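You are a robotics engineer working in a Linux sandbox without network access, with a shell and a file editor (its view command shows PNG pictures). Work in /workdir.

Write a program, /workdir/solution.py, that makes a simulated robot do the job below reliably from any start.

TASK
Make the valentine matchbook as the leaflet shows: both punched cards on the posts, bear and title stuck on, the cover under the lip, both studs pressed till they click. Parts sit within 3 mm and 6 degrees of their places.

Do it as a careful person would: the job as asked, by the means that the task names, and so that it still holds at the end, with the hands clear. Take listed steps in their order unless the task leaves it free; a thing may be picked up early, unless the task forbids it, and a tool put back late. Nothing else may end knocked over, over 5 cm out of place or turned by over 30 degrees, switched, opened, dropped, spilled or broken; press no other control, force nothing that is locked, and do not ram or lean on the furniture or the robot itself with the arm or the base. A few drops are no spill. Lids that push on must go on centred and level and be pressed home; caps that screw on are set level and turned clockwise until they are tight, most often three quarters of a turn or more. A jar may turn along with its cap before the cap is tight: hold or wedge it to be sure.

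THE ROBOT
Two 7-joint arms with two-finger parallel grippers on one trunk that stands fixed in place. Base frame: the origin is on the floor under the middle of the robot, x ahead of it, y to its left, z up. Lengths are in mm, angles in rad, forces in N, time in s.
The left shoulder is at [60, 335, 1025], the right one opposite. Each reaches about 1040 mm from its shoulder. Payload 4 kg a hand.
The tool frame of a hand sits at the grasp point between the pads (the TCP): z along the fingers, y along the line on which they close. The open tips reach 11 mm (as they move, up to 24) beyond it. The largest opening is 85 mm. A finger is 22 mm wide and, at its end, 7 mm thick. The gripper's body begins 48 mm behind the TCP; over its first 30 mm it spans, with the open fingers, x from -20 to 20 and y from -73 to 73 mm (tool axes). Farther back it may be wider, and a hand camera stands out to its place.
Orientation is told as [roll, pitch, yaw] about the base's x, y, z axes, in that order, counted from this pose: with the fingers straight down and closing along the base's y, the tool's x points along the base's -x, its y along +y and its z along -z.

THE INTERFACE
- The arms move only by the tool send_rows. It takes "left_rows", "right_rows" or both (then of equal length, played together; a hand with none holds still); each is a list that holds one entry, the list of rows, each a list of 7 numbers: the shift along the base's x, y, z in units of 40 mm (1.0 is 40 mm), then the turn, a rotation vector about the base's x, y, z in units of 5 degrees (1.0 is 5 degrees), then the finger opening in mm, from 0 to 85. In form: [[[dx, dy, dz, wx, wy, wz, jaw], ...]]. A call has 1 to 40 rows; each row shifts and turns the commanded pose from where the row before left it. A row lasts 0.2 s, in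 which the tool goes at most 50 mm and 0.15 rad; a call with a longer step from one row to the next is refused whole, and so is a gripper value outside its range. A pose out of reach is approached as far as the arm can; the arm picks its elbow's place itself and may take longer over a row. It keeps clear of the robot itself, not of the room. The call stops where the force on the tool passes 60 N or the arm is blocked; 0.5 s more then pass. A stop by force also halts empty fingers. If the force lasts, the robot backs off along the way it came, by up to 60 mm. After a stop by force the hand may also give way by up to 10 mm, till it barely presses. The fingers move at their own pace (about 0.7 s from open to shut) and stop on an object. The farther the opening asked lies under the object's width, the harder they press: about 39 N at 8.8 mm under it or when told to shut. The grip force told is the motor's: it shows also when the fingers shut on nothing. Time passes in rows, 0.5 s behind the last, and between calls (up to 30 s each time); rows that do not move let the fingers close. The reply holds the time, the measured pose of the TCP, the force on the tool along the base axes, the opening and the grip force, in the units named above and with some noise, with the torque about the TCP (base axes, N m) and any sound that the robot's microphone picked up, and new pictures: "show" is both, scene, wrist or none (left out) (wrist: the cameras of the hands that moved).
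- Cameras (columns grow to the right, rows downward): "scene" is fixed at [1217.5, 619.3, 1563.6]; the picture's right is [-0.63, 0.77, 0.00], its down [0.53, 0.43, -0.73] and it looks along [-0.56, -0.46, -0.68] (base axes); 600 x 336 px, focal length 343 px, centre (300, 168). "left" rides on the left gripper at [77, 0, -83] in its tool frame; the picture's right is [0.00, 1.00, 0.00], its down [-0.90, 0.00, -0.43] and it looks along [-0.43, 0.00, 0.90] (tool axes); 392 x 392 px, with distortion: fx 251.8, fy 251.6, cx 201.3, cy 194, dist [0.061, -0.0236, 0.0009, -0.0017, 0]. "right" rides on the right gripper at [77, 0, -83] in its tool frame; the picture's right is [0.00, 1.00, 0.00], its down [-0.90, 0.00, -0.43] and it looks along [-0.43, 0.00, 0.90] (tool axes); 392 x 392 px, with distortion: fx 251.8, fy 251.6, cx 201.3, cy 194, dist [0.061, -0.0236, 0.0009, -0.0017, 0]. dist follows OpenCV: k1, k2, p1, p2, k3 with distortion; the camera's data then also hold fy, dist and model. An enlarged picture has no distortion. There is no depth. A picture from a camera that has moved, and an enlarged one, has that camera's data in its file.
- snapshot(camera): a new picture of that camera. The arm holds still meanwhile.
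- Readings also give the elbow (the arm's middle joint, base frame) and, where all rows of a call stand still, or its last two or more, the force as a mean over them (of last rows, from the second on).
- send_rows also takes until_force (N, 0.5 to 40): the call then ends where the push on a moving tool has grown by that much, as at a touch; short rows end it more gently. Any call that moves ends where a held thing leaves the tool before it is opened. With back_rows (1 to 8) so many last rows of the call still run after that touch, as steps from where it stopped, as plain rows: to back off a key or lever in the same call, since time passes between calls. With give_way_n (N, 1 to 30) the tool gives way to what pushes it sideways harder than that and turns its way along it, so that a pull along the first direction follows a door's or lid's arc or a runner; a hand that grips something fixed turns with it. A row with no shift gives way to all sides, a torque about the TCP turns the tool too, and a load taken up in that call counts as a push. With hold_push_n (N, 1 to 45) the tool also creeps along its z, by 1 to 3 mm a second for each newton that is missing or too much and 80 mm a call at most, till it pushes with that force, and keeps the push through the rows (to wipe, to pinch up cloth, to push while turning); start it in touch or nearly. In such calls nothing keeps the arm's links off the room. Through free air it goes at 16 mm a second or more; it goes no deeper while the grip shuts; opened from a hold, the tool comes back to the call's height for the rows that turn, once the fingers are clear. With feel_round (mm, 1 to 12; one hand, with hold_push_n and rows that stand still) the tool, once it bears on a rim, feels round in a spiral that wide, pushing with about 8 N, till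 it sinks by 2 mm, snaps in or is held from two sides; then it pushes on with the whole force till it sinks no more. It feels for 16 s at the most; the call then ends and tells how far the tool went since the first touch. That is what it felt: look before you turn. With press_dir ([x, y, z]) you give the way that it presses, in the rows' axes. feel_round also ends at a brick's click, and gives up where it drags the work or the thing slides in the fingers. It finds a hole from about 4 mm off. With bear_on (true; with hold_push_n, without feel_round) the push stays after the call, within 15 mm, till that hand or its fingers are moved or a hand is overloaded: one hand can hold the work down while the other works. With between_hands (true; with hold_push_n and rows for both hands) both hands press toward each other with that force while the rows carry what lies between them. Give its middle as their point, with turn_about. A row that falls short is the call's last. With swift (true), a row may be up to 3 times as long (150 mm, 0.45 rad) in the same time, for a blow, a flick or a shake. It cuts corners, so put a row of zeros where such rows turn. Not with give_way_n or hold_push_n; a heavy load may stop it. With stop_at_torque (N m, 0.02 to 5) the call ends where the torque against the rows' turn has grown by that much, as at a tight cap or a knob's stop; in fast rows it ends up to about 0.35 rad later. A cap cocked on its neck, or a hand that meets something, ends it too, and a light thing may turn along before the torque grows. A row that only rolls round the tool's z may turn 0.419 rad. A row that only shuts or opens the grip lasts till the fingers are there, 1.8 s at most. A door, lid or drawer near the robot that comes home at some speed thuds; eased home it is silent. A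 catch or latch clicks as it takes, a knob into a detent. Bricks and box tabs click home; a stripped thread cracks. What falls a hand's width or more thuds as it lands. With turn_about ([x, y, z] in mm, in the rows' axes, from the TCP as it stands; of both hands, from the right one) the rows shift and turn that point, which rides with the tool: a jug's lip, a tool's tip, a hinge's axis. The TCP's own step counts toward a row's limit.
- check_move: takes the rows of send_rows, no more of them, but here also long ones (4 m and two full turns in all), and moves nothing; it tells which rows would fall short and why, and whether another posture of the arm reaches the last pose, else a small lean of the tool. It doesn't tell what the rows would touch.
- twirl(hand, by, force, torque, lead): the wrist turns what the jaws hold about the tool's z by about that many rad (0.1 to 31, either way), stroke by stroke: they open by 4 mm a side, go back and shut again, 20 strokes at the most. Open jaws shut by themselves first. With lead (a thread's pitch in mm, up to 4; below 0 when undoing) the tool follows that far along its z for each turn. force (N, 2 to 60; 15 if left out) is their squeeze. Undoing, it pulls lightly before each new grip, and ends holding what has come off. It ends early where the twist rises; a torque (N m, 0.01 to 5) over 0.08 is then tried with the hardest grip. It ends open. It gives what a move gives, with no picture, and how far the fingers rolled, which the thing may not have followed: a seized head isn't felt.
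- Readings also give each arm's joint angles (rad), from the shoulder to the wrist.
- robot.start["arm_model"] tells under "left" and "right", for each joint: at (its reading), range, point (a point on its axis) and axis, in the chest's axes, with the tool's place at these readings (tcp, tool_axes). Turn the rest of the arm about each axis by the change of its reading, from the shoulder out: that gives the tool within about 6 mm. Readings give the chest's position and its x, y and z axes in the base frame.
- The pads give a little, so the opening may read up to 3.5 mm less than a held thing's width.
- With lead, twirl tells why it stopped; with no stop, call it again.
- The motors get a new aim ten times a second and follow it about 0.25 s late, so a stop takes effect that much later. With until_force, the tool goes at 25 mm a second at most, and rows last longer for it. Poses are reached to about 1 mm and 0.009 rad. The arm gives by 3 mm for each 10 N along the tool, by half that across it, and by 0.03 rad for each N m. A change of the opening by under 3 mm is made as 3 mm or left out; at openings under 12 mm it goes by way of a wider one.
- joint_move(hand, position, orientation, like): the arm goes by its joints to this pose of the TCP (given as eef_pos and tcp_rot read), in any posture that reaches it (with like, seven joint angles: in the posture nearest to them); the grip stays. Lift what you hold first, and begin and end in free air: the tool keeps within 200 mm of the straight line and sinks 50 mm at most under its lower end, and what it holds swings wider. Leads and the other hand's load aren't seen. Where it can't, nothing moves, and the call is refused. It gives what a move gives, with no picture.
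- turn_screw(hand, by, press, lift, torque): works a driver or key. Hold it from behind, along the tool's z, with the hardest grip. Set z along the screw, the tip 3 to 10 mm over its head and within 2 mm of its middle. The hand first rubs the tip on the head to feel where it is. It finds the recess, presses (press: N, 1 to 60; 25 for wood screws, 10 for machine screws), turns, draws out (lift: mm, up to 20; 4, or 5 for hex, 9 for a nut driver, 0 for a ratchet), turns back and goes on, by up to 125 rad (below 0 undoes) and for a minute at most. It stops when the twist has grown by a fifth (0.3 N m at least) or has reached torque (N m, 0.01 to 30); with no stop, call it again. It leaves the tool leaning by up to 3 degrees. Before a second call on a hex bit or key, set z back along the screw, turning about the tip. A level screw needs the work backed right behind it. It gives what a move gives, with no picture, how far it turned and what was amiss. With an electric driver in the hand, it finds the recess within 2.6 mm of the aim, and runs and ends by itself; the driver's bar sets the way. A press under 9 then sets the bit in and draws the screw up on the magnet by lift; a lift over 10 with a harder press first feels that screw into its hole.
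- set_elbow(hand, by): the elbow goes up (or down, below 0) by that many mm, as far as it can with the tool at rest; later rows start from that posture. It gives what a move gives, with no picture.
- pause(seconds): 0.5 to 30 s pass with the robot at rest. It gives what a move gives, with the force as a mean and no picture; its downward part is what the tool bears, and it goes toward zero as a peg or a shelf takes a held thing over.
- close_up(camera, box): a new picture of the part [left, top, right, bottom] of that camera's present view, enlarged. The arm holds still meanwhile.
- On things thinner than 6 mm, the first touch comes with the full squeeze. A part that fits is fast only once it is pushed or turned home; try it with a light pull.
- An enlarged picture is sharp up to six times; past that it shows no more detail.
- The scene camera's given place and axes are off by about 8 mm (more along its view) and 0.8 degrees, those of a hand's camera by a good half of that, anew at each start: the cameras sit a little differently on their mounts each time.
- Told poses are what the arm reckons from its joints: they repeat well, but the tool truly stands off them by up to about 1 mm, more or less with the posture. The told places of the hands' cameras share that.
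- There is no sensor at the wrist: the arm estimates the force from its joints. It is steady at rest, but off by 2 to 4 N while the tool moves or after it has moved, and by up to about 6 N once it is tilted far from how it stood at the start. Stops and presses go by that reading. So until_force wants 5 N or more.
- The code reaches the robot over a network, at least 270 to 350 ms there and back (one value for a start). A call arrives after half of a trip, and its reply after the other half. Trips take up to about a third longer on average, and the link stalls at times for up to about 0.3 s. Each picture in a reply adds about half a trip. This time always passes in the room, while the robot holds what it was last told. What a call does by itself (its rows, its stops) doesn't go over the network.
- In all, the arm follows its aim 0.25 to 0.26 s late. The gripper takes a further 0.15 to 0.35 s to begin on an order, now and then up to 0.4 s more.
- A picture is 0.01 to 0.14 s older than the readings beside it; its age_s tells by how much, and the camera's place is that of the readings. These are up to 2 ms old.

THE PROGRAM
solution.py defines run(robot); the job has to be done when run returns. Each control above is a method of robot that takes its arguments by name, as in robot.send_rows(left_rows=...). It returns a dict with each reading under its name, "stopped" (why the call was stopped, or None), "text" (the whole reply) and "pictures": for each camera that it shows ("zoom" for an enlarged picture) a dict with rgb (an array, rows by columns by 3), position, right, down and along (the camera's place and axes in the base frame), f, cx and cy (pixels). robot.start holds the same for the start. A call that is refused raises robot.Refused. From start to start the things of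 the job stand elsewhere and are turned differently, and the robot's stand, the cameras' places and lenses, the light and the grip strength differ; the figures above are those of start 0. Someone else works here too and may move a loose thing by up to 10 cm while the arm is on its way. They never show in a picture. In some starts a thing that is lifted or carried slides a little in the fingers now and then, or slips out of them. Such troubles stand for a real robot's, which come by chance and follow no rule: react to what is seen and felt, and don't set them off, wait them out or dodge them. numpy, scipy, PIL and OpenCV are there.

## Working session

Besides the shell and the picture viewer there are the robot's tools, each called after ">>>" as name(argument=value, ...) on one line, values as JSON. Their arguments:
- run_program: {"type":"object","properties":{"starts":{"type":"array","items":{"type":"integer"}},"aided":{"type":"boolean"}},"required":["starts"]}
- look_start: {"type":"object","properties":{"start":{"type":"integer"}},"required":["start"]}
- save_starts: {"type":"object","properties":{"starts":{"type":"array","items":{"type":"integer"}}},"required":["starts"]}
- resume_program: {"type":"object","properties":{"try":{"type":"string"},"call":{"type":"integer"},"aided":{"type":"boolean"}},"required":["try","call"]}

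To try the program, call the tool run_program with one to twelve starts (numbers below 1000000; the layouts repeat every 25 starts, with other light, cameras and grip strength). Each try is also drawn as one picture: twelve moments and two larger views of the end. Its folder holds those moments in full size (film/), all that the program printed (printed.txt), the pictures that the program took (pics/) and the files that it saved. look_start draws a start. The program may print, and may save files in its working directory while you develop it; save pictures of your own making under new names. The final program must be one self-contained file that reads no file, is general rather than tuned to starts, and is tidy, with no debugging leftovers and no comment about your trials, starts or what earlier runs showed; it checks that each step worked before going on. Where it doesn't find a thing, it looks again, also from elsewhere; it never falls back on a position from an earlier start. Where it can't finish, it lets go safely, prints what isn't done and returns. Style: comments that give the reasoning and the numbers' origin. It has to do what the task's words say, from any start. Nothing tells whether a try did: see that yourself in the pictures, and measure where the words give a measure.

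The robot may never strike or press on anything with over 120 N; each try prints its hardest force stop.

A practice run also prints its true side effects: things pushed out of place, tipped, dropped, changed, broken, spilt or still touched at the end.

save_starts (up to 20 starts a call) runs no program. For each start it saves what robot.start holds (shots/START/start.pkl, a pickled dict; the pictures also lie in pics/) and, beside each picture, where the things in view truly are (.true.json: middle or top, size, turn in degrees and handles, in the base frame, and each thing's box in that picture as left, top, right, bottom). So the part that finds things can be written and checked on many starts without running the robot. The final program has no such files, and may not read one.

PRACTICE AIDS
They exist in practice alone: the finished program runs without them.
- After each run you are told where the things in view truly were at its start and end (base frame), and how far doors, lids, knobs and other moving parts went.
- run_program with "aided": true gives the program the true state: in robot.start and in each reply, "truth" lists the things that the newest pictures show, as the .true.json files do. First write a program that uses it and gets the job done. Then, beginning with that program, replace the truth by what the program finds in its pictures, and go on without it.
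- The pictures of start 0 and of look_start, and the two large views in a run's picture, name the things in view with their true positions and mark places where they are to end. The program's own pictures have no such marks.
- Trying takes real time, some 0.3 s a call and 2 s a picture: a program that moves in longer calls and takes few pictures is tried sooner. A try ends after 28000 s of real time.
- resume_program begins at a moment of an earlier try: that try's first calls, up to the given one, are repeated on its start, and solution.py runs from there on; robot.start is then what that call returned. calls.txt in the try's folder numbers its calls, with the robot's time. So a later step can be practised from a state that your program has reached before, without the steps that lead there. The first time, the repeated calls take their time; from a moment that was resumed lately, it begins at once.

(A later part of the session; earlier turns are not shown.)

```bash
cd /workdir; sed -n '/^14[0-9]/,$p' runs/066_start67/log.txt | cut -c1-420; echo; sed -n '/^703.9/,/^866/p' runs/066_start66/log.txt | grep -v " rest " | cut -c1-260
```

```text
147.2 TROUBLE forced drop parked 0.66
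147.2    TRUE red press stud:[528, -233, 758] y-45.0 t180 | red press stud:[585, -190, 765] y88.0 t90
153.7    REPLY right NEAR LIMIT q [40.0, 21.0, 31.0, 93.0, 169.0, -59.0, -27.0] tool [527.8, -194.2, 995.9]
156.8 strays [-114.05, -200.85, -2.0] [-52.65, -159.72, -2.0]
162.8    REPLY right NEAR LIMIT q [47.0, 38.0, 51.0, 138.0, 61.0, -34.0, -64.0] tool [487.1, -241.5, 815.2]
167.4 stud [-112.55, -202.68, -13.7] [-0.0, -0.0, -1.0] error 0.19 ground -17.75
167.4 plan right [0.12, -60.0, -179.88] [-30.0, -0.06, -89.88] [-68.0, -70.0, -4.0]
173.7    REPLY right right hand out of reach, approached as far as the arm can: row 10 (row 10: joint 4 at its end (1 is at the shoulder); short by 1.0 mm and 0.07 rad) / NEAR LIMIT q [-27.0, 86.0, -85.0, 145.0, -46.0, -103.0, 110.0] tool [506.6, -239.2, 822.1]
173.7 TROUBLE the right arm did not reach the pose asked of it
173.7    TRUE red press stud:[528, -233, 758] y-45.0 t180 | red press stud:[585, -190, 765] y88.0 t90
176.5    REPLY right NEAR LIMIT q [-28.0, 78.0, -88.0, 144.0, -52.0, -98.0, 108.0] tool [506.4, -239.3, 853.1]
187.4 strays [-115.08, -200.87, -2.0] [-53.89, -159.5, -2.0] [-74.9, -266.54, -2.0] [-51.03, -267.61, -2.0]
198.3    REPLY right NEAR LIMIT q [61.0, 67.0, 85.0, 124.0, -104.0, 68.0, 175.0] tool [557.7, -207.4, 819.8]
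198.3 stud [-53.1, -159.3, -4.0] [1.0, -0.04, -0.0] error 0.19 ground -10.64
198.3 plan right [0.0, -0.0, -2.09] [-0.0, -0.0, -89.88] [-68.0, -70.0, -4.0]
201.5    REPLY right right hand out of reach, approached as far as the arm can: row 6 (row 6: joint 6, 7 at its end (1 is at the shoulder); short by 1.0 mm and 0.105 rad) / NEAR LIMIT q [52.0, 102.0, 124.0, 110.0, -109.0, 117.0, 175.0] tool [570.4, -198.7, 821.5]
201.5 TROUBLE the right arm did not reach the pose asked of it
201.5    TRUE red press stud:[585, -190, 765] y88.0 t90
204.1    REPLY right right hand out of reach, approached as far as the arm can: row 6 (row 6: joint 6, 7 at its end (1 is at the shoulder); short by 6.0 mm and 0.0 rad) / NEAR LIMIT q [52.0, 98.0, 126.0, 109.0, -107.0, 118.0, 175.0] tool [571.4, -197.6, 846.4]
206.4    REPLY right right hand out of reach, approached as far as the arm can: row 2 (row 2: joint 6, 7 at its end (1 is at the shoulder); short by 31.0 mm and 0.105 rad) / NEAR LIMIT q [52.0, 98.0, 126.0, 109.0, -106.0, 118.0, 175.0] tool [571.4, -196.9, 848.5]
206.4 CRASH make:1752>gather_studs:1651>survey:1446>overview:1464>travel:711 Failure('the right arm did not reach the pose asked of it')
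207.7 rest left [-54.0, 32.0, -75.0, 76.0, 31.0, 94.0, 74.0]
208.9    REPLY right right hand out of reach, approached as far as the arm can: row 2 (row 2: joint 6, 7 at its end (1 is at the shoulder); short by 37.0 mm and 0.07 rad) / NEAR LIMIT q [51.0, 93.0, 125.0, 107.0, -99.0, 118.0, 175.0] tool [564.5, -217.3, 873.6]

703.9 TROUBLE forced drop stud1 0.48
703.9    TRUE red press stud:[457, -123, 753] y168.0 t0 | red press stud:[516, -190, 770] y-81.0 t0
713.5 strays [-134.79, -93.33, -2.0] [-73.68, -265.95, -2.0]
718.9    REPLY right NEAR LIMIT q [35.0, 29.0, 11.0, 142.0, 16.0, -22.0, -15.0] tool [422.0, -143.1, 815.9]
723.2    REPLY right NEAR LIMIT q [50.0, 31.0, 34.0, 142.0, 45.0, -27.0, 47.0] tool [432.2, -146.3, 819.0]
723.2 stud [-132.89, -92.32, -12.26] [-0.0, -0.0, 1.0] error 0.19 ground -24.26
723.2 plan right [36.0, 0.14, -89.78] [36.0, 0.14, -89.78] [-75.0, -205.0, 5.5]
727.1 see stud [-1.09, 1.0, 0.0] [0.0, -0.0, 0.0] 0.04
733.7    REPLY right stops so far: 1, the hardest at 60 N / stopped in row 1 (right hand): the force on the tool passed its limit at 60 N (the readings are from after the stop); the commanded pose is now the measured one q [13.0, 45.0, 14.0, 116.0, 107.0, -48.
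733.7 TROUBLE the right hand was stopped: stopped in row 1 (right hand): the force on the tool passed its limit at 60 N (the readings are from after the stop); the commanded pose is now the measured one
733.7    TRUE red press stud:[457, -123, 759] y168.0 t6 | red press stud:[516, -190, 770] y-81.0 t0
736.5    REPLY right stops so far: 1, the hardest at 60 N q [14.0, 41.0, 16.0, 116.0, 111.0, -50.0, -33.0] tool [456.9, -126.8, 808.3]
740.3    REPLY right stops so far: 1, the hardest at 60 N / NEAR LIMIT q [40.0, 15.0, 25.0, 101.0, 175.0, -56.0, -34.0] tool [479.0, -193.5, 996.1]
743.6    REPLY right stops so far: 1, the hardest at 60 N q [70.0, 38.0, 43.0, 71.0, 160.0, -72.0, -50.0] tool [478.1, 65.4, 994.4]
743.6 strays [-145.05, -109.7, -2.0] [-75.95, -267.71, -2.0]
750.6    REPLY right stops so far: 1, the hardest at 60 N / NEAR LIMIT q [22.0, 28.0, -4.0, 145.0, -3.0, -24.0, 5.0] tool [409.8, -158.2, 815.7]
755.0    REPLY right stops so far: 1, the hardest at 60 N / NEAR LIMIT q [38.0, 28.0, 20.0, 144.0, 28.0, -24.0, 64.0] tool [421.2, -163.4, 819.1]
755.0 stud [-141.32, -107.85, -13.7] [-0.0, -0.0, -1.0] error 0.12 ground -18.49
755.0 plan right [60.0, 0.23, -89.78] [-30.0, -0.11, -89.78] [-68.0, -70.0, -4.01]
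759.4    REPLY right stops so far: 1, the hardest at 60 N q [-22.0, 57.0, -13.0, 114.0, 114.0, -53.0, -14.0] tool [449.1, -152.8, 793.8]
759.4 see stud [-0.92, 1.85, -0.0] [0.0, 0.0, -0.0] 0.25
761.4    REPLY right stops so far: 1, the hardest at 60 N q [-22.0, 59.0, -13.0, 114.0, 114.0, -52.0, -13.0] tool [448.5, -151.8, 781.0]
763.0    REPLY right stops so far: 1, the hardest at 60 N q [-22.0, 60.0, -13.0, 114.0, 114.0, -52.0, -12.0] tool [448.6, -152.1, 774.8]
764.5    REPLY right stops so far: 1, the hardest at 60 N q [-22.0, 61.0, -12.0, 113.0, 114.0, -52.0, -13.0] tool [448.7, -152.0, 772.7]
766.8    REPLY right stops so far: 1, the hardest at 60 N q [-22.0, 61.0, -12.0, 113.0, 114.0, -52.0, -13.0] tool [448.7, -152.1, 772.7]
768.3    REPLY right stops so far: 1, the hardest at 60 N q [-22.0, 59.0, -12.0, 113.0, 114.0, -53.0, -14.0] tool [448.6, -152.2, 779.6]
771.9    REPLY right stops so far: 1, the hardest at 60 N q [65.0, 65.0, 54.0, 73.0, 156.0, -71.0, -108.0] tool [521.5, -81.7, 794.8]
773.2    REPLY right stops so far: 1, the hardest at 60 N q [65.0, 66.0, 53.0, 72.0, 157.0, -73.0, -108.0] tool [522.2, -81.2, 793.5]
775.1    REPLY right stops so far: 1, the hardest at 60 N q [66.0, 68.0, 57.0, 71.0, 153.0, -74.0, -106.0] tool [522.6, -81.1, 790.2]
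777.5    REPLY right stops so far: 1, the hardest at 60 N q [65.0, 68.0, 57.0, 71.0, 153.0, -74.0, -106.0] tool [522.9, -80.8, 790.1]
779.4    REPLY right stops so far: 1, the hardest at 60 N q [65.0, 68.0, 57.0, 71.0, 153.0, -75.0, -106.0] tool [523.1, -80.6, 790.1]
781.2    REPLY right stops so far: 1, the hardest at 60 N q [65.0, 69.0, 58.0, 67.0, 155.0, -80.0, -108.0] tool [520.9, -84.5, 801.8]
785.3    REPLY right stops so far: 1, the hardest at 60 N q [60.0, 41.0, 50.0, 129.0, 73.0, -34.0, -78.0] tool [488.8, -117.1, 809.7]
790.0    REPLY right stops so far: 1, the hardest at 60 N q [64.0, 45.0, 58.0, 129.0, 71.0, -39.0, 12.0] tool [498.7, -123.0, 817.8]
790.0 stud [-67.8, -65.34, -4.0] [0.06, -1.0, 0.0] error 0.28 ground -11.20
790.0 plan right [59.89, 3.58, -86.58] [-29.01, 7.66, -104.78] [-75.0, -205.0, 5.5]
794.0    REPLY right stops so far: 1, the hardest at 60 N q [15.0, 63.0, 34.0, 99.0, 94.0, -92.0, -20.0] tool [523.7, -110.4, 802.3]
794.0 see stud [-0.11, 0.73, -0.0] [0.0, 0.0, 0.03] 0.22
796.0    REPLY right stops so far: 1, the hardest at 60 N q [15.0, 65.0, 33.0, 99.0, 93.0, -91.0, -18.0] tool [523.2, -110.9, 788.0]
797.7    REPLY right stops so far: 1, the hardest at 60 N q [15.0, 66.0, 34.0, 99.0, 93.0, -92.0, -18.0] tool [523.1, -110.7, 783.3]
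799.2    REPLY right stops so far: 1, the hardest at 60 N q [15.0, 66.0, 34.0, 98.0, 93.0, -91.0, -18.0] tool [523.0, -110.8, 779.8]
801.5    REPLY right stops so far: 1, the hardest at 60 N q [15.0, 66.0, 34.0, 98.0, 93.0, -91.0, -18.0] tool [523.0, -110.9, 779.8]
802.9    REPLY right stops so far: 1, the hardest at 60 N q [15.0, 65.0, 34.0, 99.0, 93.0, -92.0, -19.0] tool [523.3, -110.9, 787.2]
808.0    REPLY right stops so far: 1, the hardest at 60 N q [61.0, 72.0, 75.0, 86.0, 140.0, -75.0, -92.0] tool [513.4, -242.8, 800.1]
809.2    REPLY right stops so far: 1, the hardest at 60 N q [60.0, 72.0, 74.0, 86.0, 140.0, -76.0, -91.0] tool [513.8, -243.3, 800.1]
810.7    REPLY right stops so far: 1, the hardest at 60 N q [60.0, 72.0, 74.0, 86.0, 140.0, -75.0, -91.0] tool [514.2, -243.5, 797.9]
810.7    TRUE red press stud:[512, -257, 781] y-79.0 t1 | red press stud:[516, -190, 770] y-81.0 t0
810.7 holder <[-76.68, -205.3, -2.38] y0.12 t0.0> 0.97
813.4    REPLY right stops so far: 1, the hardest at 60 N q [61.0, 73.0, 74.0, 82.0, 140.0, -78.0, -94.0] tool [517.7, -219.4, 795.9]
814.6    REPLY right stops so far: 1, the hardest at 60 N q [61.0, 74.0, 74.0, 82.0, 140.0, -78.0, -94.0] tool [518.7, -220.0, 794.6]
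815.8    REPLY right stops so far: 1, the hardest at 60 N q [61.0, 74.0, 74.0, 83.0, 140.0, -78.0, -94.0] tool [518.0, -220.1, 793.7]
817.7    REPLY right stops so far: 1, the hardest at 60 N q [61.0, 74.0, 74.0, 83.0, 140.0, -78.0, -94.0] tool [518.1, -220.1, 791.0]
819.5    REPLY right stops so far: 1, the hardest at 60 N q [61.0, 74.0, 74.0, 83.0, 139.0, -77.0, -94.0] tool [518.5, -220.2, 788.7]
821.4    REPLY right stops so far: 1, the hardest at 60 N q [61.0, 74.0, 74.0, 82.0, 139.0, -77.0, -95.0] tool [518.6, -220.0, 788.2]
821.4 in holder 4.27 [-1.1, 1.5, 4.8]
822.8    REPLY right stops so far: 1, the hardest at 60 N q [61.0, 74.0, 74.0, 83.0, 139.0, -77.0, -94.0] tool [518.5, -220.1, 788.3]
825.1    REPLY right stops so far: 1, the hardest at 60 N q [61.0, 74.0, 74.0, 83.0, 139.0, -77.0, -94.0] tool [518.5, -220.1, 788.3]
826.9    REPLY right stops so far: 1, the hardest at 60 N q [61.0, 72.0, 75.0, 82.0, 141.0, -79.0, -94.0] tool [518.6, -219.7, 810.8]
826.9    TRUE red press stud:[516, -190, 770] y-81.0 t0 | red press stud:[516, -234, 770] y-78.0 t0
831.3    REPLY right stops so far: 1, the hardest at 60 N / NEAR LIMIT q [61.0, 54.0, 79.0, 140.0, 73.0, -57.0, -78.0] tool [477.7, -244.7, 822.5]
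835.9    REPLY right stops so far: 1, the hardest at 60 N / NEAR LIMIT q [61.0, 60.0, 86.0, 138.0, 76.0, -67.0, 8.0] tool [488.7, -251.3, 826.9]
835.9 stud [-75.38, -203.23, 4.3] [-0.0, 0.0, 1.0] error 0.16 ground -6.57
839.8    REPLY right stops so far: 1, the hardest at 60 N q [75.0, 45.0, 99.0, 102.0, 130.0, -79.0, 11.0] tool [478.9, -194.2, 995.4]
843.0    REPLY right stops so far: 1, the hardest at 60 N q [83.0, 58.0, 93.0, 72.0, 121.0, -92.0, -27.0] tool [477.4, 66.3, 994.6]
843.0 strays [-74.89, -266.78, -2.0]
847.0    REPLY right stops so far: 1, the hardest at 60 N q [27.0, 65.0, 69.0, 104.0, 98.0, -100.0, -21.0] tool [515.9, -239.7, 816.0]
847.0 see stud [-0.51, 0.26, 0.0] [0.0, 0.0, 0.0] 0.06
849.1    REPLY right stops so far: 1, the hardest at 60 N q [28.0, 66.0, 69.0, 104.0, 98.0, -98.0, -21.0] tool [515.4, -239.1, 802.6]
850.7    REPLY right stops so far: 1, the hardest at 60 N q [27.0, 66.0, 68.0, 105.0, 97.0, -98.0, -19.0] tool [514.6, -238.8, 796.8]
852.1    REPLY right stops so far: 1, the hardest at 60 N q [27.0, 66.0, 68.0, 105.0, 97.0, -98.0, -19.0] tool [514.9, -238.3, 794.0]
854.6    REPLY right stops so far: 1, the hardest at 60 N q [27.0, 67.0, 68.0, 104.0, 96.0, -99.0, -20.0] tool [515.3, -238.6, 793.9]
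856.0    REPLY right stops so far: 1, the hardest at 60 N q [27.0, 66.0, 69.0, 104.0, 97.0, -99.0, -20.0] tool [515.3, -238.8, 801.1]
862.7    REPLY right stops so far: 1, the hardest at 60 N q [44.0, 68.0, 64.0, 82.0, 86.0, -89.0, -56.0] tool [608.8, -16.2, 816.3]
863.9    REPLY right stops so far: 1, the hardest at 60 N q [44.0, 67.0, 64.0, 82.0, 86.0, -88.0, -56.0] tool [608.9, -14.4, 816.3]
865.3    REPLY right stops so far: 1, the hardest at 60 N q [44.0, 68.0, 64.0, 82.0, 86.0, -88.0, -56.0] tool [609.3, -13.5, 815.4]
865.3 held stud [-0.61, 0.47, 0.0] 0.44
865.3    TRUE red press stud:[610, -10, 793] y-78.0 t31
865.3 socket [16.2, 36.0, 6.6] 0.03
865.3 TROUBLE a post's mouth is not to be seen
865.3    TRUE red press stud:[610, -10, 793] y-78.0 t31
870.0    REPLY right stops so far: 1, the hardest at 60 N q [26.0, 64.0, 65.0, 105.0, 99.0, -95.0, -20.0] tool [512.5, -236.0, 800.8]
872.2    REPLY right stops so far: 1, the hardest at 60 N q [26.0, 64.0, 65.0, 105.0, 99.0, -95.0, -20.0] tool [512.6, -235.9, 801.0]
874.5    REPLY right stops so far: 1, the hardest at 60 N q [27.0, 60.0, 66.0, 104.0, 102.0, -96.0, -23.0] tool [512.3, -235.4, 830.9]
878.0    REPLY right stops so far: 1, the hardest at 60 N q [75.0, 43.0, 97.0, 102.0, 133.0, -77.0, 8.0] tool [479.9, -195.0, 996.1]
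881.3    REPLY right stops so far: 1, the hardest at 60 N q [83.0, 56.0, 90.0, 72.0, 123.0, -90.0, -28.0] tool [478.0, 66.3, 994.3]
881.3 strays [-103.4, -177.55, -2.0] [-74.04, -265.89, -2.0]
887.1    REPLY right stops so far: 1, the hardest at 60 N / NEAR LIMIT q [67.0, 67.0, 92.0, 144.0, 74.0, -76.0, -80.0] tool [450.0, -219.8, 814.9]
891.7    REPLY right stops so far: 1, the hardest at 60 N / NEAR LIMIT q [65.0, 73.0, 97.0, 142.0, 76.0, -84.0, 8.0] tool [461.0, -227.0, 818.9]
891.7 stud [-102.51, -177.68, -4.0] [0.26, -0.97, 0.0] error 0.17 ground -10.63
891.7 plan right [57.98, 15.42, -75.1] [-29.01, 7.66, -104.78] [-75.0, -205.0, 5.5]
896.0    REPLY right stops so far: 1, the hardest at 60 N q [6.0, 67.0, 41.0, 90.0, 109.0, -104.0, -11.0] tool [491.9, -223.0, 802.6]
896.0 see stud [-0.78, 0.37, -0.0] [0.0, 0.0, 0.99] 0.19
898.2    REPLY right stops so far: 1, the hardest at 60 N q [4.0, 68.0, 36.0, 89.0, 111.0, -101.0, -11.0] tool [491.3, -222.8, 788.0]
899.8    REPLY right stops so far: 1, the hardest at 60 N q [4.0, 68.0, 36.0, 89.0, 110.0, -100.0, -11.0] tool [492.2, -223.1, 783.1]
901.2    REPLY right stops so far: 1, the hardest at 60 N q [4.0, 69.0, 36.0, 89.0, 110.0, -100.0, -11.0] tool [491.9, -222.6, 780.6]
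903.7    REPLY right stops so far: 1, the hardest at 60 N q [4.0, 69.0, 36.0, 89.0, 110.0, -100.0, -11.0] tool [491.8, -222.6, 780.6]
905.2    REPLY right stops so far: 1, the hardest at 60 N q [4.0, 68.0, 36.0, 89.0, 111.0, -100.0, -11.0] tool [491.6, -222.4, 787.3]
909.1    REPLY right stops so far: 1, the hardest at 60 N q [61.0, 74.0, 77.0, 86.0, 138.0, -76.0, -90.0] tool [514.7, -242.8, 797.0]
910.3    REPLY right stops so far: 1, the hardest at 60 N q [60.0, 74.0, 77.0, 86.0, 138.0, -77.0, -90.0] tool [513.7, -241.5, 799.7]
911.8    REPLY right stops so far: 1, the hardest at 60 N q [61.0, 74.0, 77.0, 86.0, 138.0, -76.0, -90.0] tool [514.3, -242.5, 797.6]
911.8    TRUE red press stud:[511, -257, 781] y123.0 t1 | red press stud:[516, -189, 770] y-82.0 t0
911.8 holder <[-76.44, -204.92, -2.25] y0.26 t0.0> 1.00
914.4    REPLY right stops so far: 1, the hardest at 60 N q [62.0, 75.0, 77.0, 83.0, 138.0, -79.0, -93.0] tool [517.6, -218.7, 795.7]
915.8    REPLY right stops so far: 1, the hardest at 60 N q [61.0, 75.0, 77.0, 83.0, 138.0, -79.0, -93.0] tool [519.0, -218.9, 794.8]
917.0    REPLY right stops so far: 1, the hardest at 60 N q [61.0, 75.0, 77.0, 82.0, 137.0, -79.0, -93.0] tool [518.8, -218.9, 793.9]
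918.8    REPLY right stops so far: 1, the hardest at 60 N q [61.0, 75.0, 76.0, 83.0, 137.0, -79.0, -93.0] tool [518.8, -218.9, 791.8]
920.7    REPLY right stops so far: 1, the hardest at 60 N q [61.0, 76.0, 76.0, 83.0, 137.0, -79.0, -93.0] tool [518.7, -219.1, 788.9]
922.6    REPLY right stops so far: 1, the hardest at 60 N q [61.0, 76.0, 76.0, 83.0, 137.0, -79.0, -93.0] tool [518.8, -219.0, 787.8]
924.4    REPLY right stops so far: 1, the hardest at 60 N q [61.0, 76.0, 76.0, 82.0, 137.0, -79.0, -94.0] tool [518.8, -218.9, 787.6]
924.4 in holder 4.61 [-1.9, 0.4, 8.6]
926.0    REPLY right stops so far: 1, the hardest at 60 N q [61.0, 76.0, 76.0, 83.0, 137.0, -79.0, -93.0] tool [518.7, -219.0, 787.8]
928.1    REPLY right stops so far: 1, the hardest at 60 N q [61.0, 76.0, 76.0, 82.0, 137.0, -79.0, -94.0] tool [518.8, -219.0, 787.8]
929.9    REPLY right stops so far: 1, the hardest at 60 N q [61.0, 74.0, 77.0, 82.0, 138.0, -81.0, -94.0] tool [519.0, -218.7, 810.3]
929.9    TRUE red press stud:[516, -189, 770] y-82.0 t0 | red press stud:[516, -234, 770] y121.0 t0
934.2    REPLY right stops so far: 1, the hardest at 60 N / NEAR LIMIT q [62.0, 56.0, 82.0, 140.0, 73.0, -61.0, -79.0] tool [476.6, -244.6, 821.7]
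938.7    REPLY right stops so far: 1, the hardest at 60 N / NEAR LIMIT q [62.0, 63.0, 89.0, 138.0, 76.0, -70.0, 7.0] tool [487.6, -249.9, 827.3]
938.7 stud [-75.08, -203.24, 4.3] [0.0, 0.0, 1.0] error 0.18 ground -7.04
942.5    REPLY right stops so far: 1, the hardest at 60 N q [75.0, 47.0, 102.0, 103.0, 128.0, -81.0, 12.0] tool [478.1, -194.3, 995.9]
945.7    REPLY right stops so far: 1, the hardest at 60 N q [82.0, 60.0, 96.0, 72.0, 118.0, -94.0, -26.0] tool [478.8, 65.7, 994.4]
945.7 strays
949.8    REPLY right stops so far: 1, the hardest at 60 N q [27.0, 64.0, 68.0, 104.0, 99.0, -98.0, -21.0] tool [515.9, -239.4, 816.0]
949.8 see stud [-0.78, 0.37, 0.0] [0.0, -0.0, 0.0] 0.04
951.7    REPLY right stops so far: 1, the hardest at 60 N q [27.0, 65.0, 67.0, 105.0, 98.0, -97.0, -20.0] tool [514.7, -237.8, 801.7]
953.4    REPLY right stops so far: 1, the hardest at 60 N q [27.0, 65.0, 67.0, 105.0, 98.0, -97.0, -20.0] tool [514.9, -239.2, 797.3]
954.8    REPLY right stops so far: 1, the hardest at 60 N q [27.0, 66.0, 66.0, 105.0, 97.0, -97.0, -19.0] tool [514.6, -238.2, 794.1]
957.0    REPLY right stops so far: 1, the hardest at 60 N q [27.0, 66.0, 66.0, 105.0, 97.0, -97.0, -19.0] tool [514.7, -238.2, 794.1]
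958.5    REPLY right stops so far: 1, the hardest at 60 N q [27.0, 65.0, 67.0, 104.0, 98.0, -97.0, -20.0] tool [515.2, -237.9, 801.4]
964.9    REPLY right stops so far: 1, the hardest at 60 N q [44.0, 67.0, 63.0, 82.0, 87.0, -88.0, -56.0] tool [607.5, -12.8, 813.4]
966.1    REPLY right stops so far: 1, the hardest at 60 N q [44.0, 67.0, 63.0, 81.0, 87.0, -88.0, -57.0] tool [608.8, -13.1, 817.1]
967.6    REPLY right stops so far: 1, the hardest at 60 N q [44.0, 67.0, 63.0, 82.0, 86.0, -87.0, -56.0] tool [607.9, -14.0, 813.0]
967.6 held stud [0.3, -0.03, -0.0] 0.61
967.6    TRUE red press stud:[609, -9, 790] y121.0 t0
967.6 socket [17.0, 50.0, 6.6] 0.05
967.6 TROUBLE a post's mouth is not to be seen
967.6    TRUE red press stud:[609, -9, 789] y121.0 t0
972.3    REPLY right stops so far: 1, the hardest at 60 N q [27.0, 64.0, 67.0, 104.0, 99.0, -97.0, -21.0] tool [515.2, -238.8, 806.3]
973.5    REPLY right stops so far: 1, the hardest at 60 N q [27.0, 65.0, 67.0, 105.0, 98.0, -97.0, -20.0] tool [515.1, -238.5, 799.3]
975.2    REPLY right stops so far: 1, the hardest at 60 N q [27.0, 65.0, 66.0, 105.0, 98.0, -96.0, -20.0] tool [515.2, -238.4, 794.5]
977.4    REPLY right stops so far: 1, the hardest at 60 N q [27.0, 65.0, 66.0, 105.0, 98.0, -96.0, -20.0] tool [515.2, -238.5, 794.5]
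979.6    REPLY right stops so far: 1, the hardest at 60 N q [28.0, 62.0, 68.0, 104.0, 100.0, -98.0, -22.0] tool [514.5, -238.5, 824.3]
983.2    REPLY right stops so far: 1, the hardest at 60 N q [74.0, 45.0, 99.0, 102.0, 130.0, -80.0, 11.0] tool [480.0, -194.1, 995.5]
986.5    REPLY right stops so far: 1, the hardest at 60 N q [83.0, 58.0, 92.0, 72.0, 122.0, -92.0, -27.0] tool [477.1, 65.2, 995.5]
986.5 strays [-73.27, -204.49, -2.0]
992.3    REPLY right stops so far: 1, the hardest at 60 N / NEAR LIMIT q [63.0, 70.0, 93.0, 140.0, 75.0, -77.0, -86.0] tool [479.1, -242.7, 815.3]
997.0    REPLY right stops so far: 1, the hardest at 60 N / NEAR LIMIT q [61.0, 76.0, 98.0, 138.0, 76.0, -86.0, 3.0] tool [490.0, -250.7, 819.5]
997.0 stud [-75.26, -203.48, 4.3] [-0.0, 0.0, 1.0] error 0.17 ground -6.93
1000.9    REPLY right stops so far: 1, the hardest at 60 N q [70.0, 59.0, 113.0, 102.0, 119.0, -96.0, 21.0] tool [479.2, -193.9, 996.2]
1004.1    REPLY right stops so far: 1, the hardest at 60 N q [82.0, 66.0, 106.0, 72.0, 109.0, -102.0, -22.0] tool [477.3, 66.8, 994.4]
1004.1 strays
1008.0    REPLY right stops so far: 1, the hardest at 60 N q [27.0, 63.0, 67.0, 104.0, 100.0, -97.0, -21.0] tool [515.9, -240.0, 816.2]
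1008.0 see stud [-0.66, 0.21, 0.0] [0.0, -0.0, 0.0] 0.06
1010.0    REPLY right stops so far: 1, the hardest at 60 N q [27.0, 64.0, 66.0, 105.0, 98.0, -96.0, -21.0] tool [514.8, -238.0, 802.1]
1011.7    REPLY right stops so far: 1, the hardest at 60 N q [26.0, 65.0, 65.0, 104.0, 98.0, -96.0, -20.0] tool [514.6, -238.8, 797.0]
1013.2    REPLY right stops so far: 1, the hardest at 60 N q [26.0, 65.0, 65.0, 104.0, 98.0, -95.0, -20.0] tool [515.4, -239.6, 794.0]
1015.6    REPLY right stops so far: 1, the hardest at 60 N q [26.0, 65.0, 65.0, 104.0, 98.0, -95.0, -20.0] tool [515.4, -239.5, 794.1]
1017.1    REPLY right stops so far: 1, the hardest at 60 N q [26.0, 64.0, 65.0, 104.0, 99.0, -96.0, -20.0] tool [515.4, -239.3, 801.0]
1023.8    REPLY right stops so far: 1, the hardest at 60 N q [44.0, 66.0, 62.0, 82.0, 87.0, -87.0, -56.0] tool [607.3, -14.4, 815.4]
1025.0    REPLY right stops so far: 1, the hardest at 60 N q [43.0, 67.0, 62.0, 81.0, 88.0, -87.0, -57.0] tool [609.3, -14.3, 816.5]
1026.5    REPLY right stops so far: 1, the hardest at 60 N q [43.0, 67.0, 62.0, 81.0, 88.0, -87.0, -57.0] tool [609.1, -14.4, 813.9]
1026.5 held stud [0.26, -0.14, -0.0] 0.61
1026.5    TRUE red press stud:[610, -9, 790] y120.0 t0
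1026.5 socket [17.2, 50.0, 6.6] 0.05
1026.5 TROUBLE a post's mouth is not to be seen
1026.5    TRUE red press stud:[610, -9, 790] y120.0 t0
1031.1    REPLY right stops so far: 1, the hardest at 60 N q [27.0, 63.0, 66.0, 105.0, 99.0, -96.0, -21.0] tool [513.6, -238.5, 806.1]
1032.3    REPLY right stops so far: 1, the hardest at 60 N q [26.0, 64.0, 65.0, 105.0, 98.0, -95.0, -20.0] tool [515.7, -239.3, 798.7]
1034.0    REPLY right stops so far: 1, the hardest at 60 N q [26.0, 65.0, 65.0, 105.0, 98.0, -95.0, -20.0] tool [515.4, -239.4, 794.2]
1036.3    REPLY right stops so far: 1, the hardest at 60 N q [26.0, 65.0, 65.0, 104.0, 98.0, -95.0, -20.0] tool [515.4, -239.3, 794.2]
1038.6    REPLY right stops so far: 1, the hardest at 60 N q [27.0, 61.0, 67.0, 104.0, 101.0, -97.0, -22.0] tool [515.2, -239.1, 824.2]
1042.2    REPLY right stops so far: 1, the hardest at 60 N q [75.0, 43.0, 97.0, 102.0, 132.0, -77.0, 9.0] tool [479.3, -194.6, 995.3]
1045.5    REPLY right stops so far: 1, the hardest at 60 N q [83.0, 57.0, 91.0, 72.0, 123.0, -91.0, -28.0] tool [477.5, 66.1, 995.1]
1045.5 strays [-72.82, -204.42, -2.0]
1051.4    REPLY right stops so far: 1, the hardest at 60 N / NEAR LIMIT q [63.0, 69.0, 92.0, 140.0, 75.0, -75.0, -84.0] tool [479.1, -245.2, 815.2]
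1055.7    REPLY right stops so far: 1, the hardest at 60 N / NEAR LIMIT q [61.0, 74.0, 97.0, 138.0, 76.0, -84.0, 3.0] tool [490.0, -249.6, 819.4]
1055.7 stud [-74.63, -203.36, 4.3] [0.0, 0.0, 1.0] error 0.18 ground -7.38
1059.5    REPLY right stops so far: 1, the hardest at 60 N q [71.0, 58.0, 112.0, 102.0, 120.0, -94.0, 20.0] tool [479.6, -194.3, 996.4]
1062.8    REPLY right stops so far: 1, the hardest at 60 N q [82.0, 65.0, 104.0, 72.0, 112.0, -100.0, -23.0] tool [477.4, 66.3, 994.8]
1062.8 strays [-74.37, -265.93, -2.0]
1066.8    REPLY right stops so far: 1, the hardest at 60 N q [27.0, 64.0, 69.0, 104.0, 99.0, -98.0, -21.0] tool [516.8, -240.2, 815.8]
1066.8 see stud [-0.45, 0.36, 0.0] [0.0, 0.0, 0.0] 0.06
1068.8    REPLY right stops so far: 1, the hardest at 60 N q [27.0, 65.0, 68.0, 105.0, 98.0, -97.0, -20.0] tool [515.0, -238.0, 802.7]
1070.5    REPLY right stops so far: 1, the hardest at 60 N q [27.0, 66.0, 67.0, 104.0, 98.0, -97.0, -20.0] tool [515.1, -239.3, 797.1]
1071.9    REPLY right stops so far: 1, the hardest at 60 N q [27.0, 66.0, 67.0, 104.0, 97.0, -97.0, -20.0] tool [515.8, -238.8, 793.9]
1074.4    REPLY right stops so far: 1, the hardest at 60 N q [27.0, 66.0, 67.0, 104.0, 97.0, -97.0, -20.0] tool [515.7, -238.7, 793.9]
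1075.8    REPLY right stops so far: 1, the hardest at 60 N q [27.0, 65.0, 67.0, 104.0, 98.0, -97.0, -21.0] tool [515.4, -238.6, 801.2]
1082.5    REPLY right stops so far: 1, the hardest at 60 N q [44.0, 67.0, 63.0, 81.0, 87.0, -88.0, -57.0] tool [608.0, -13.0, 813.0]
1083.7    REPLY right stops so far: 1, the hardest at 60 N q [44.0, 67.0, 63.0, 81.0, 87.0, -88.0, -57.0] tool [608.5, -14.2, 816.8]
1085.1    REPLY right stops so far: 1, the hardest at 60 N q [44.0, 67.0, 63.0, 82.0, 86.0, -88.0, -56.0] tool [608.4, -14.3, 813.4]
1085.1 held stud [-0.12, -0.09, -0.0] 0.61
1085.1    TRUE red press stud:[609, -9, 790] y120.0 t0
1085.1 socket [17.5, 50.0, 6.6] 0.05
1085.1 TROUBLE a post's mouth is not to be seen
1085.1    TRUE red press stud:[609, -9, 790] y120.0 t0
1089.9    REPLY right stops so far: 1, the hardest at 60 N q [27.0, 65.0, 68.0, 104.0, 98.0, -98.0, -21.0] tool [516.6, -238.5, 806.2]
1091.1    REPLY right stops so far: 1, the hardest at 60 N q [27.0, 65.0, 67.0, 104.0, 98.0, -97.0, -21.0] tool [515.2, -239.1, 799.0]
1092.8    REPLY right stops so far: 1, the hardest at 60 N q [27.0, 66.0, 67.0, 105.0, 97.0, -97.0, -19.0] tool [515.4, -239.2, 794.4]
1095.0    REPLY right stops so far: 1, the hardest at 60 N q [27.0, 66.0, 67.0, 105.0, 97.0, -97.0, -19.0] tool [515.4, -239.2, 794.5]
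1097.3    REPLY right stops so far: 1, the hardest at 60 N q [28.0, 63.0, 69.0, 104.0, 100.0, -98.0, -21.0] tool [515.8, -238.9, 824.5]
1100.9    REPLY right stops so far: 1, the hardest at 60 N q [75.0, 46.0, 100.0, 102.0, 130.0, -80.0, 10.0] tool [478.4, -193.8, 995.3]
1104.2    REPLY right stops so far: 1, the hardest at 60 N q [83.0, 58.0, 94.0, 72.0, 121.0, -92.0, -26.0] tool [476.9, 65.4, 995.2]
1104.2 strays [-72.53, -204.95, -2.0]
1110.0    REPLY right stops so far: 1, the hardest at 60 N / NEAR LIMIT q [63.0, 70.0, 93.0, 140.0, 74.0, -78.0, -85.0] tool [481.7, -242.8, 815.2]
1114.5    REPLY right stops so far: 1, the hardest at 60 N / NEAR LIMIT q [61.0, 76.0, 99.0, 138.0, 76.0, -86.0, 2.0] tool [489.7, -250.8, 819.8]
1114.5 stud [-74.97, -203.76, 4.3] [-0.0, 0.0, 1.0] error 0.19 ground -6.70
1118.3    REPLY right stops so far: 1, the hardest at 60 N q [70.0, 60.0, 114.0, 102.0, 119.0, -96.0, 21.0] tool [478.5, -193.6, 995.7]
1121.5    REPLY right stops so far: 1, the hardest at 60 N q [82.0, 66.0, 106.0, 72.0, 110.0, -102.0, -22.0] tool [477.2, 65.7, 994.5]
1121.5 strays [-74.67, -266.57, -2.0]
1125.5    REPLY right stops so far: 1, the hardest at 60 N q [27.0, 63.0, 67.0, 104.0, 100.0, -97.0, -21.0] tool [516.1, -239.9, 815.8]
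1125.5 see stud [-0.33, 0.21, 0.0] [0.0, -0.0, 0.0] 0.05
1127.5    REPLY right stops so far: 1, the hardest at 60 N q [27.0, 64.0, 66.0, 104.0, 98.0, -96.0, -21.0] tool [516.2, -238.9, 802.4]
1129.1    REPLY right stops so far: 1, the hardest at 60 N q [26.0, 65.0, 66.0, 104.0, 98.0, -96.0, -20.0] tool [515.4, -238.9, 797.4]
1130.6    REPLY right stops so far: 1, the hardest at 60 N q [26.0, 65.0, 65.0, 104.0, 98.0, -96.0, -20.0] tool [515.7, -238.6, 794.0]
1132.8    REPLY right stops so far: 1, the hardest at 60 N q [26.0, 65.0, 66.0, 105.0, 98.0, -96.0, -20.0] tool [515.7, -239.0, 793.9]
1134.3    REPLY right stops so far: 1, the hardest at 60 N q [27.0, 64.0, 66.0, 105.0, 98.0, -96.0, -20.0] tool [515.6, -239.6, 801.3]
1140.9    REPLY right stops so far: 1, the hardest at 60 N q [44.0, 67.0, 62.0, 81.0, 87.0, -87.0, -56.0] tool [608.5, -11.7, 813.3]
1142.2    REPLY right stops so far: 1, the hardest at 60 N q [44.0, 67.0, 63.0, 81.0, 88.0, -87.0, -57.0] tool [608.5, -13.0, 816.6]
1143.6    REPLY right stops so far: 1, the hardest at 60 N q [44.0, 67.0, 62.0, 82.0, 87.0, -87.0, -56.0] tool [607.9, -13.1, 813.6]
1143.6 held stud [0.82, -0.29, -0.0] 0.61
1143.6    TRUE red press stud:[609, -8, 790] y121.0 t0
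1143.6 socket [17.4, 50.0, 6.6] 0.05
1143.6 TROUBLE a post's mouth is not to be seen
1143.6    TRUE red press stud:[609, -8, 790] y121.0 t0
1148.3    REPLY right stops so far: 1, the hardest at 60 N q [26.0, 63.0, 66.0, 104.0, 99.0, -96.0, -21.0] tool [515.7, -239.6, 805.9]
1149.6    REPLY right stops so far: 1, the hardest at 60 N q [26.0, 64.0, 65.0, 104.0, 99.0, -95.0, -20.0] tool [515.6, -239.3, 798.4]
1151.2    REPLY right stops so far: 1, the hardest at 60 N q [26.0, 65.0, 65.0, 104.0, 98.0, -96.0, -20.0] tool [515.5, -239.2, 794.7]
1153.5    REPLY right stops so far: 1, the hardest at 60 N q [26.0, 65.0, 65.0, 104.0, 98.0, -96.0, -20.0] tool [515.8, -239.1, 794.8]
1155.8    REPLY right stops so far: 1, the hardest at 60 N q [27.0, 61.0, 67.0, 103.0, 101.0, -97.0, -23.0] tool [515.8, -239.4, 824.7]
1155.8 CRASH make:1752>persist:1702 GiveUp('gave up after 6 tries')
1158.1    REPLY right stops so far: 1, the hardest at 60 N q [28.0, 58.0, 69.0, 103.0, 104.0, -98.0, -25.0] tool [515.6, -239.3, 854.8]
1160.3    REPLY left stops so far: 1, the hardest at 60 N q [-9.0, 52.0, -41.0, 120.0, -4.0, -25.0, -14.0] tool [567.56, 31.93, 827.29]
1167.2    REPLY left stops so far: 1, the hardest at 60 N q [-39.0, 20.0, -39.0, 77.0, 12.0, 87.0, 91.0] tool [479.26, 421.13, 1099.29]
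1170.0    REPLY right stops so far: 1, the hardest at 60 N q [36.0, 41.0, 99.0, 79.0, 138.0, -104.0, -36.0] tool [479.3, -420.6, 1100.3]
1174.2 unwound right [10.0, 36.0, 50.0, 80.0, 99.0, -41.0, 9.0] [802.2, -498.5, 1125.7]
1178.4 unwound right [-14.0, 30.0, 4.0, 80.0, 59.0, 22.0, 55.0] [754.7, -646.9, 1128.1]
1182.7 unwound right [-38.0, 20.0, -38.0, 77.0, 12.0, 87.0, 91.0] [479.7, -420.2, 1100.6]
```

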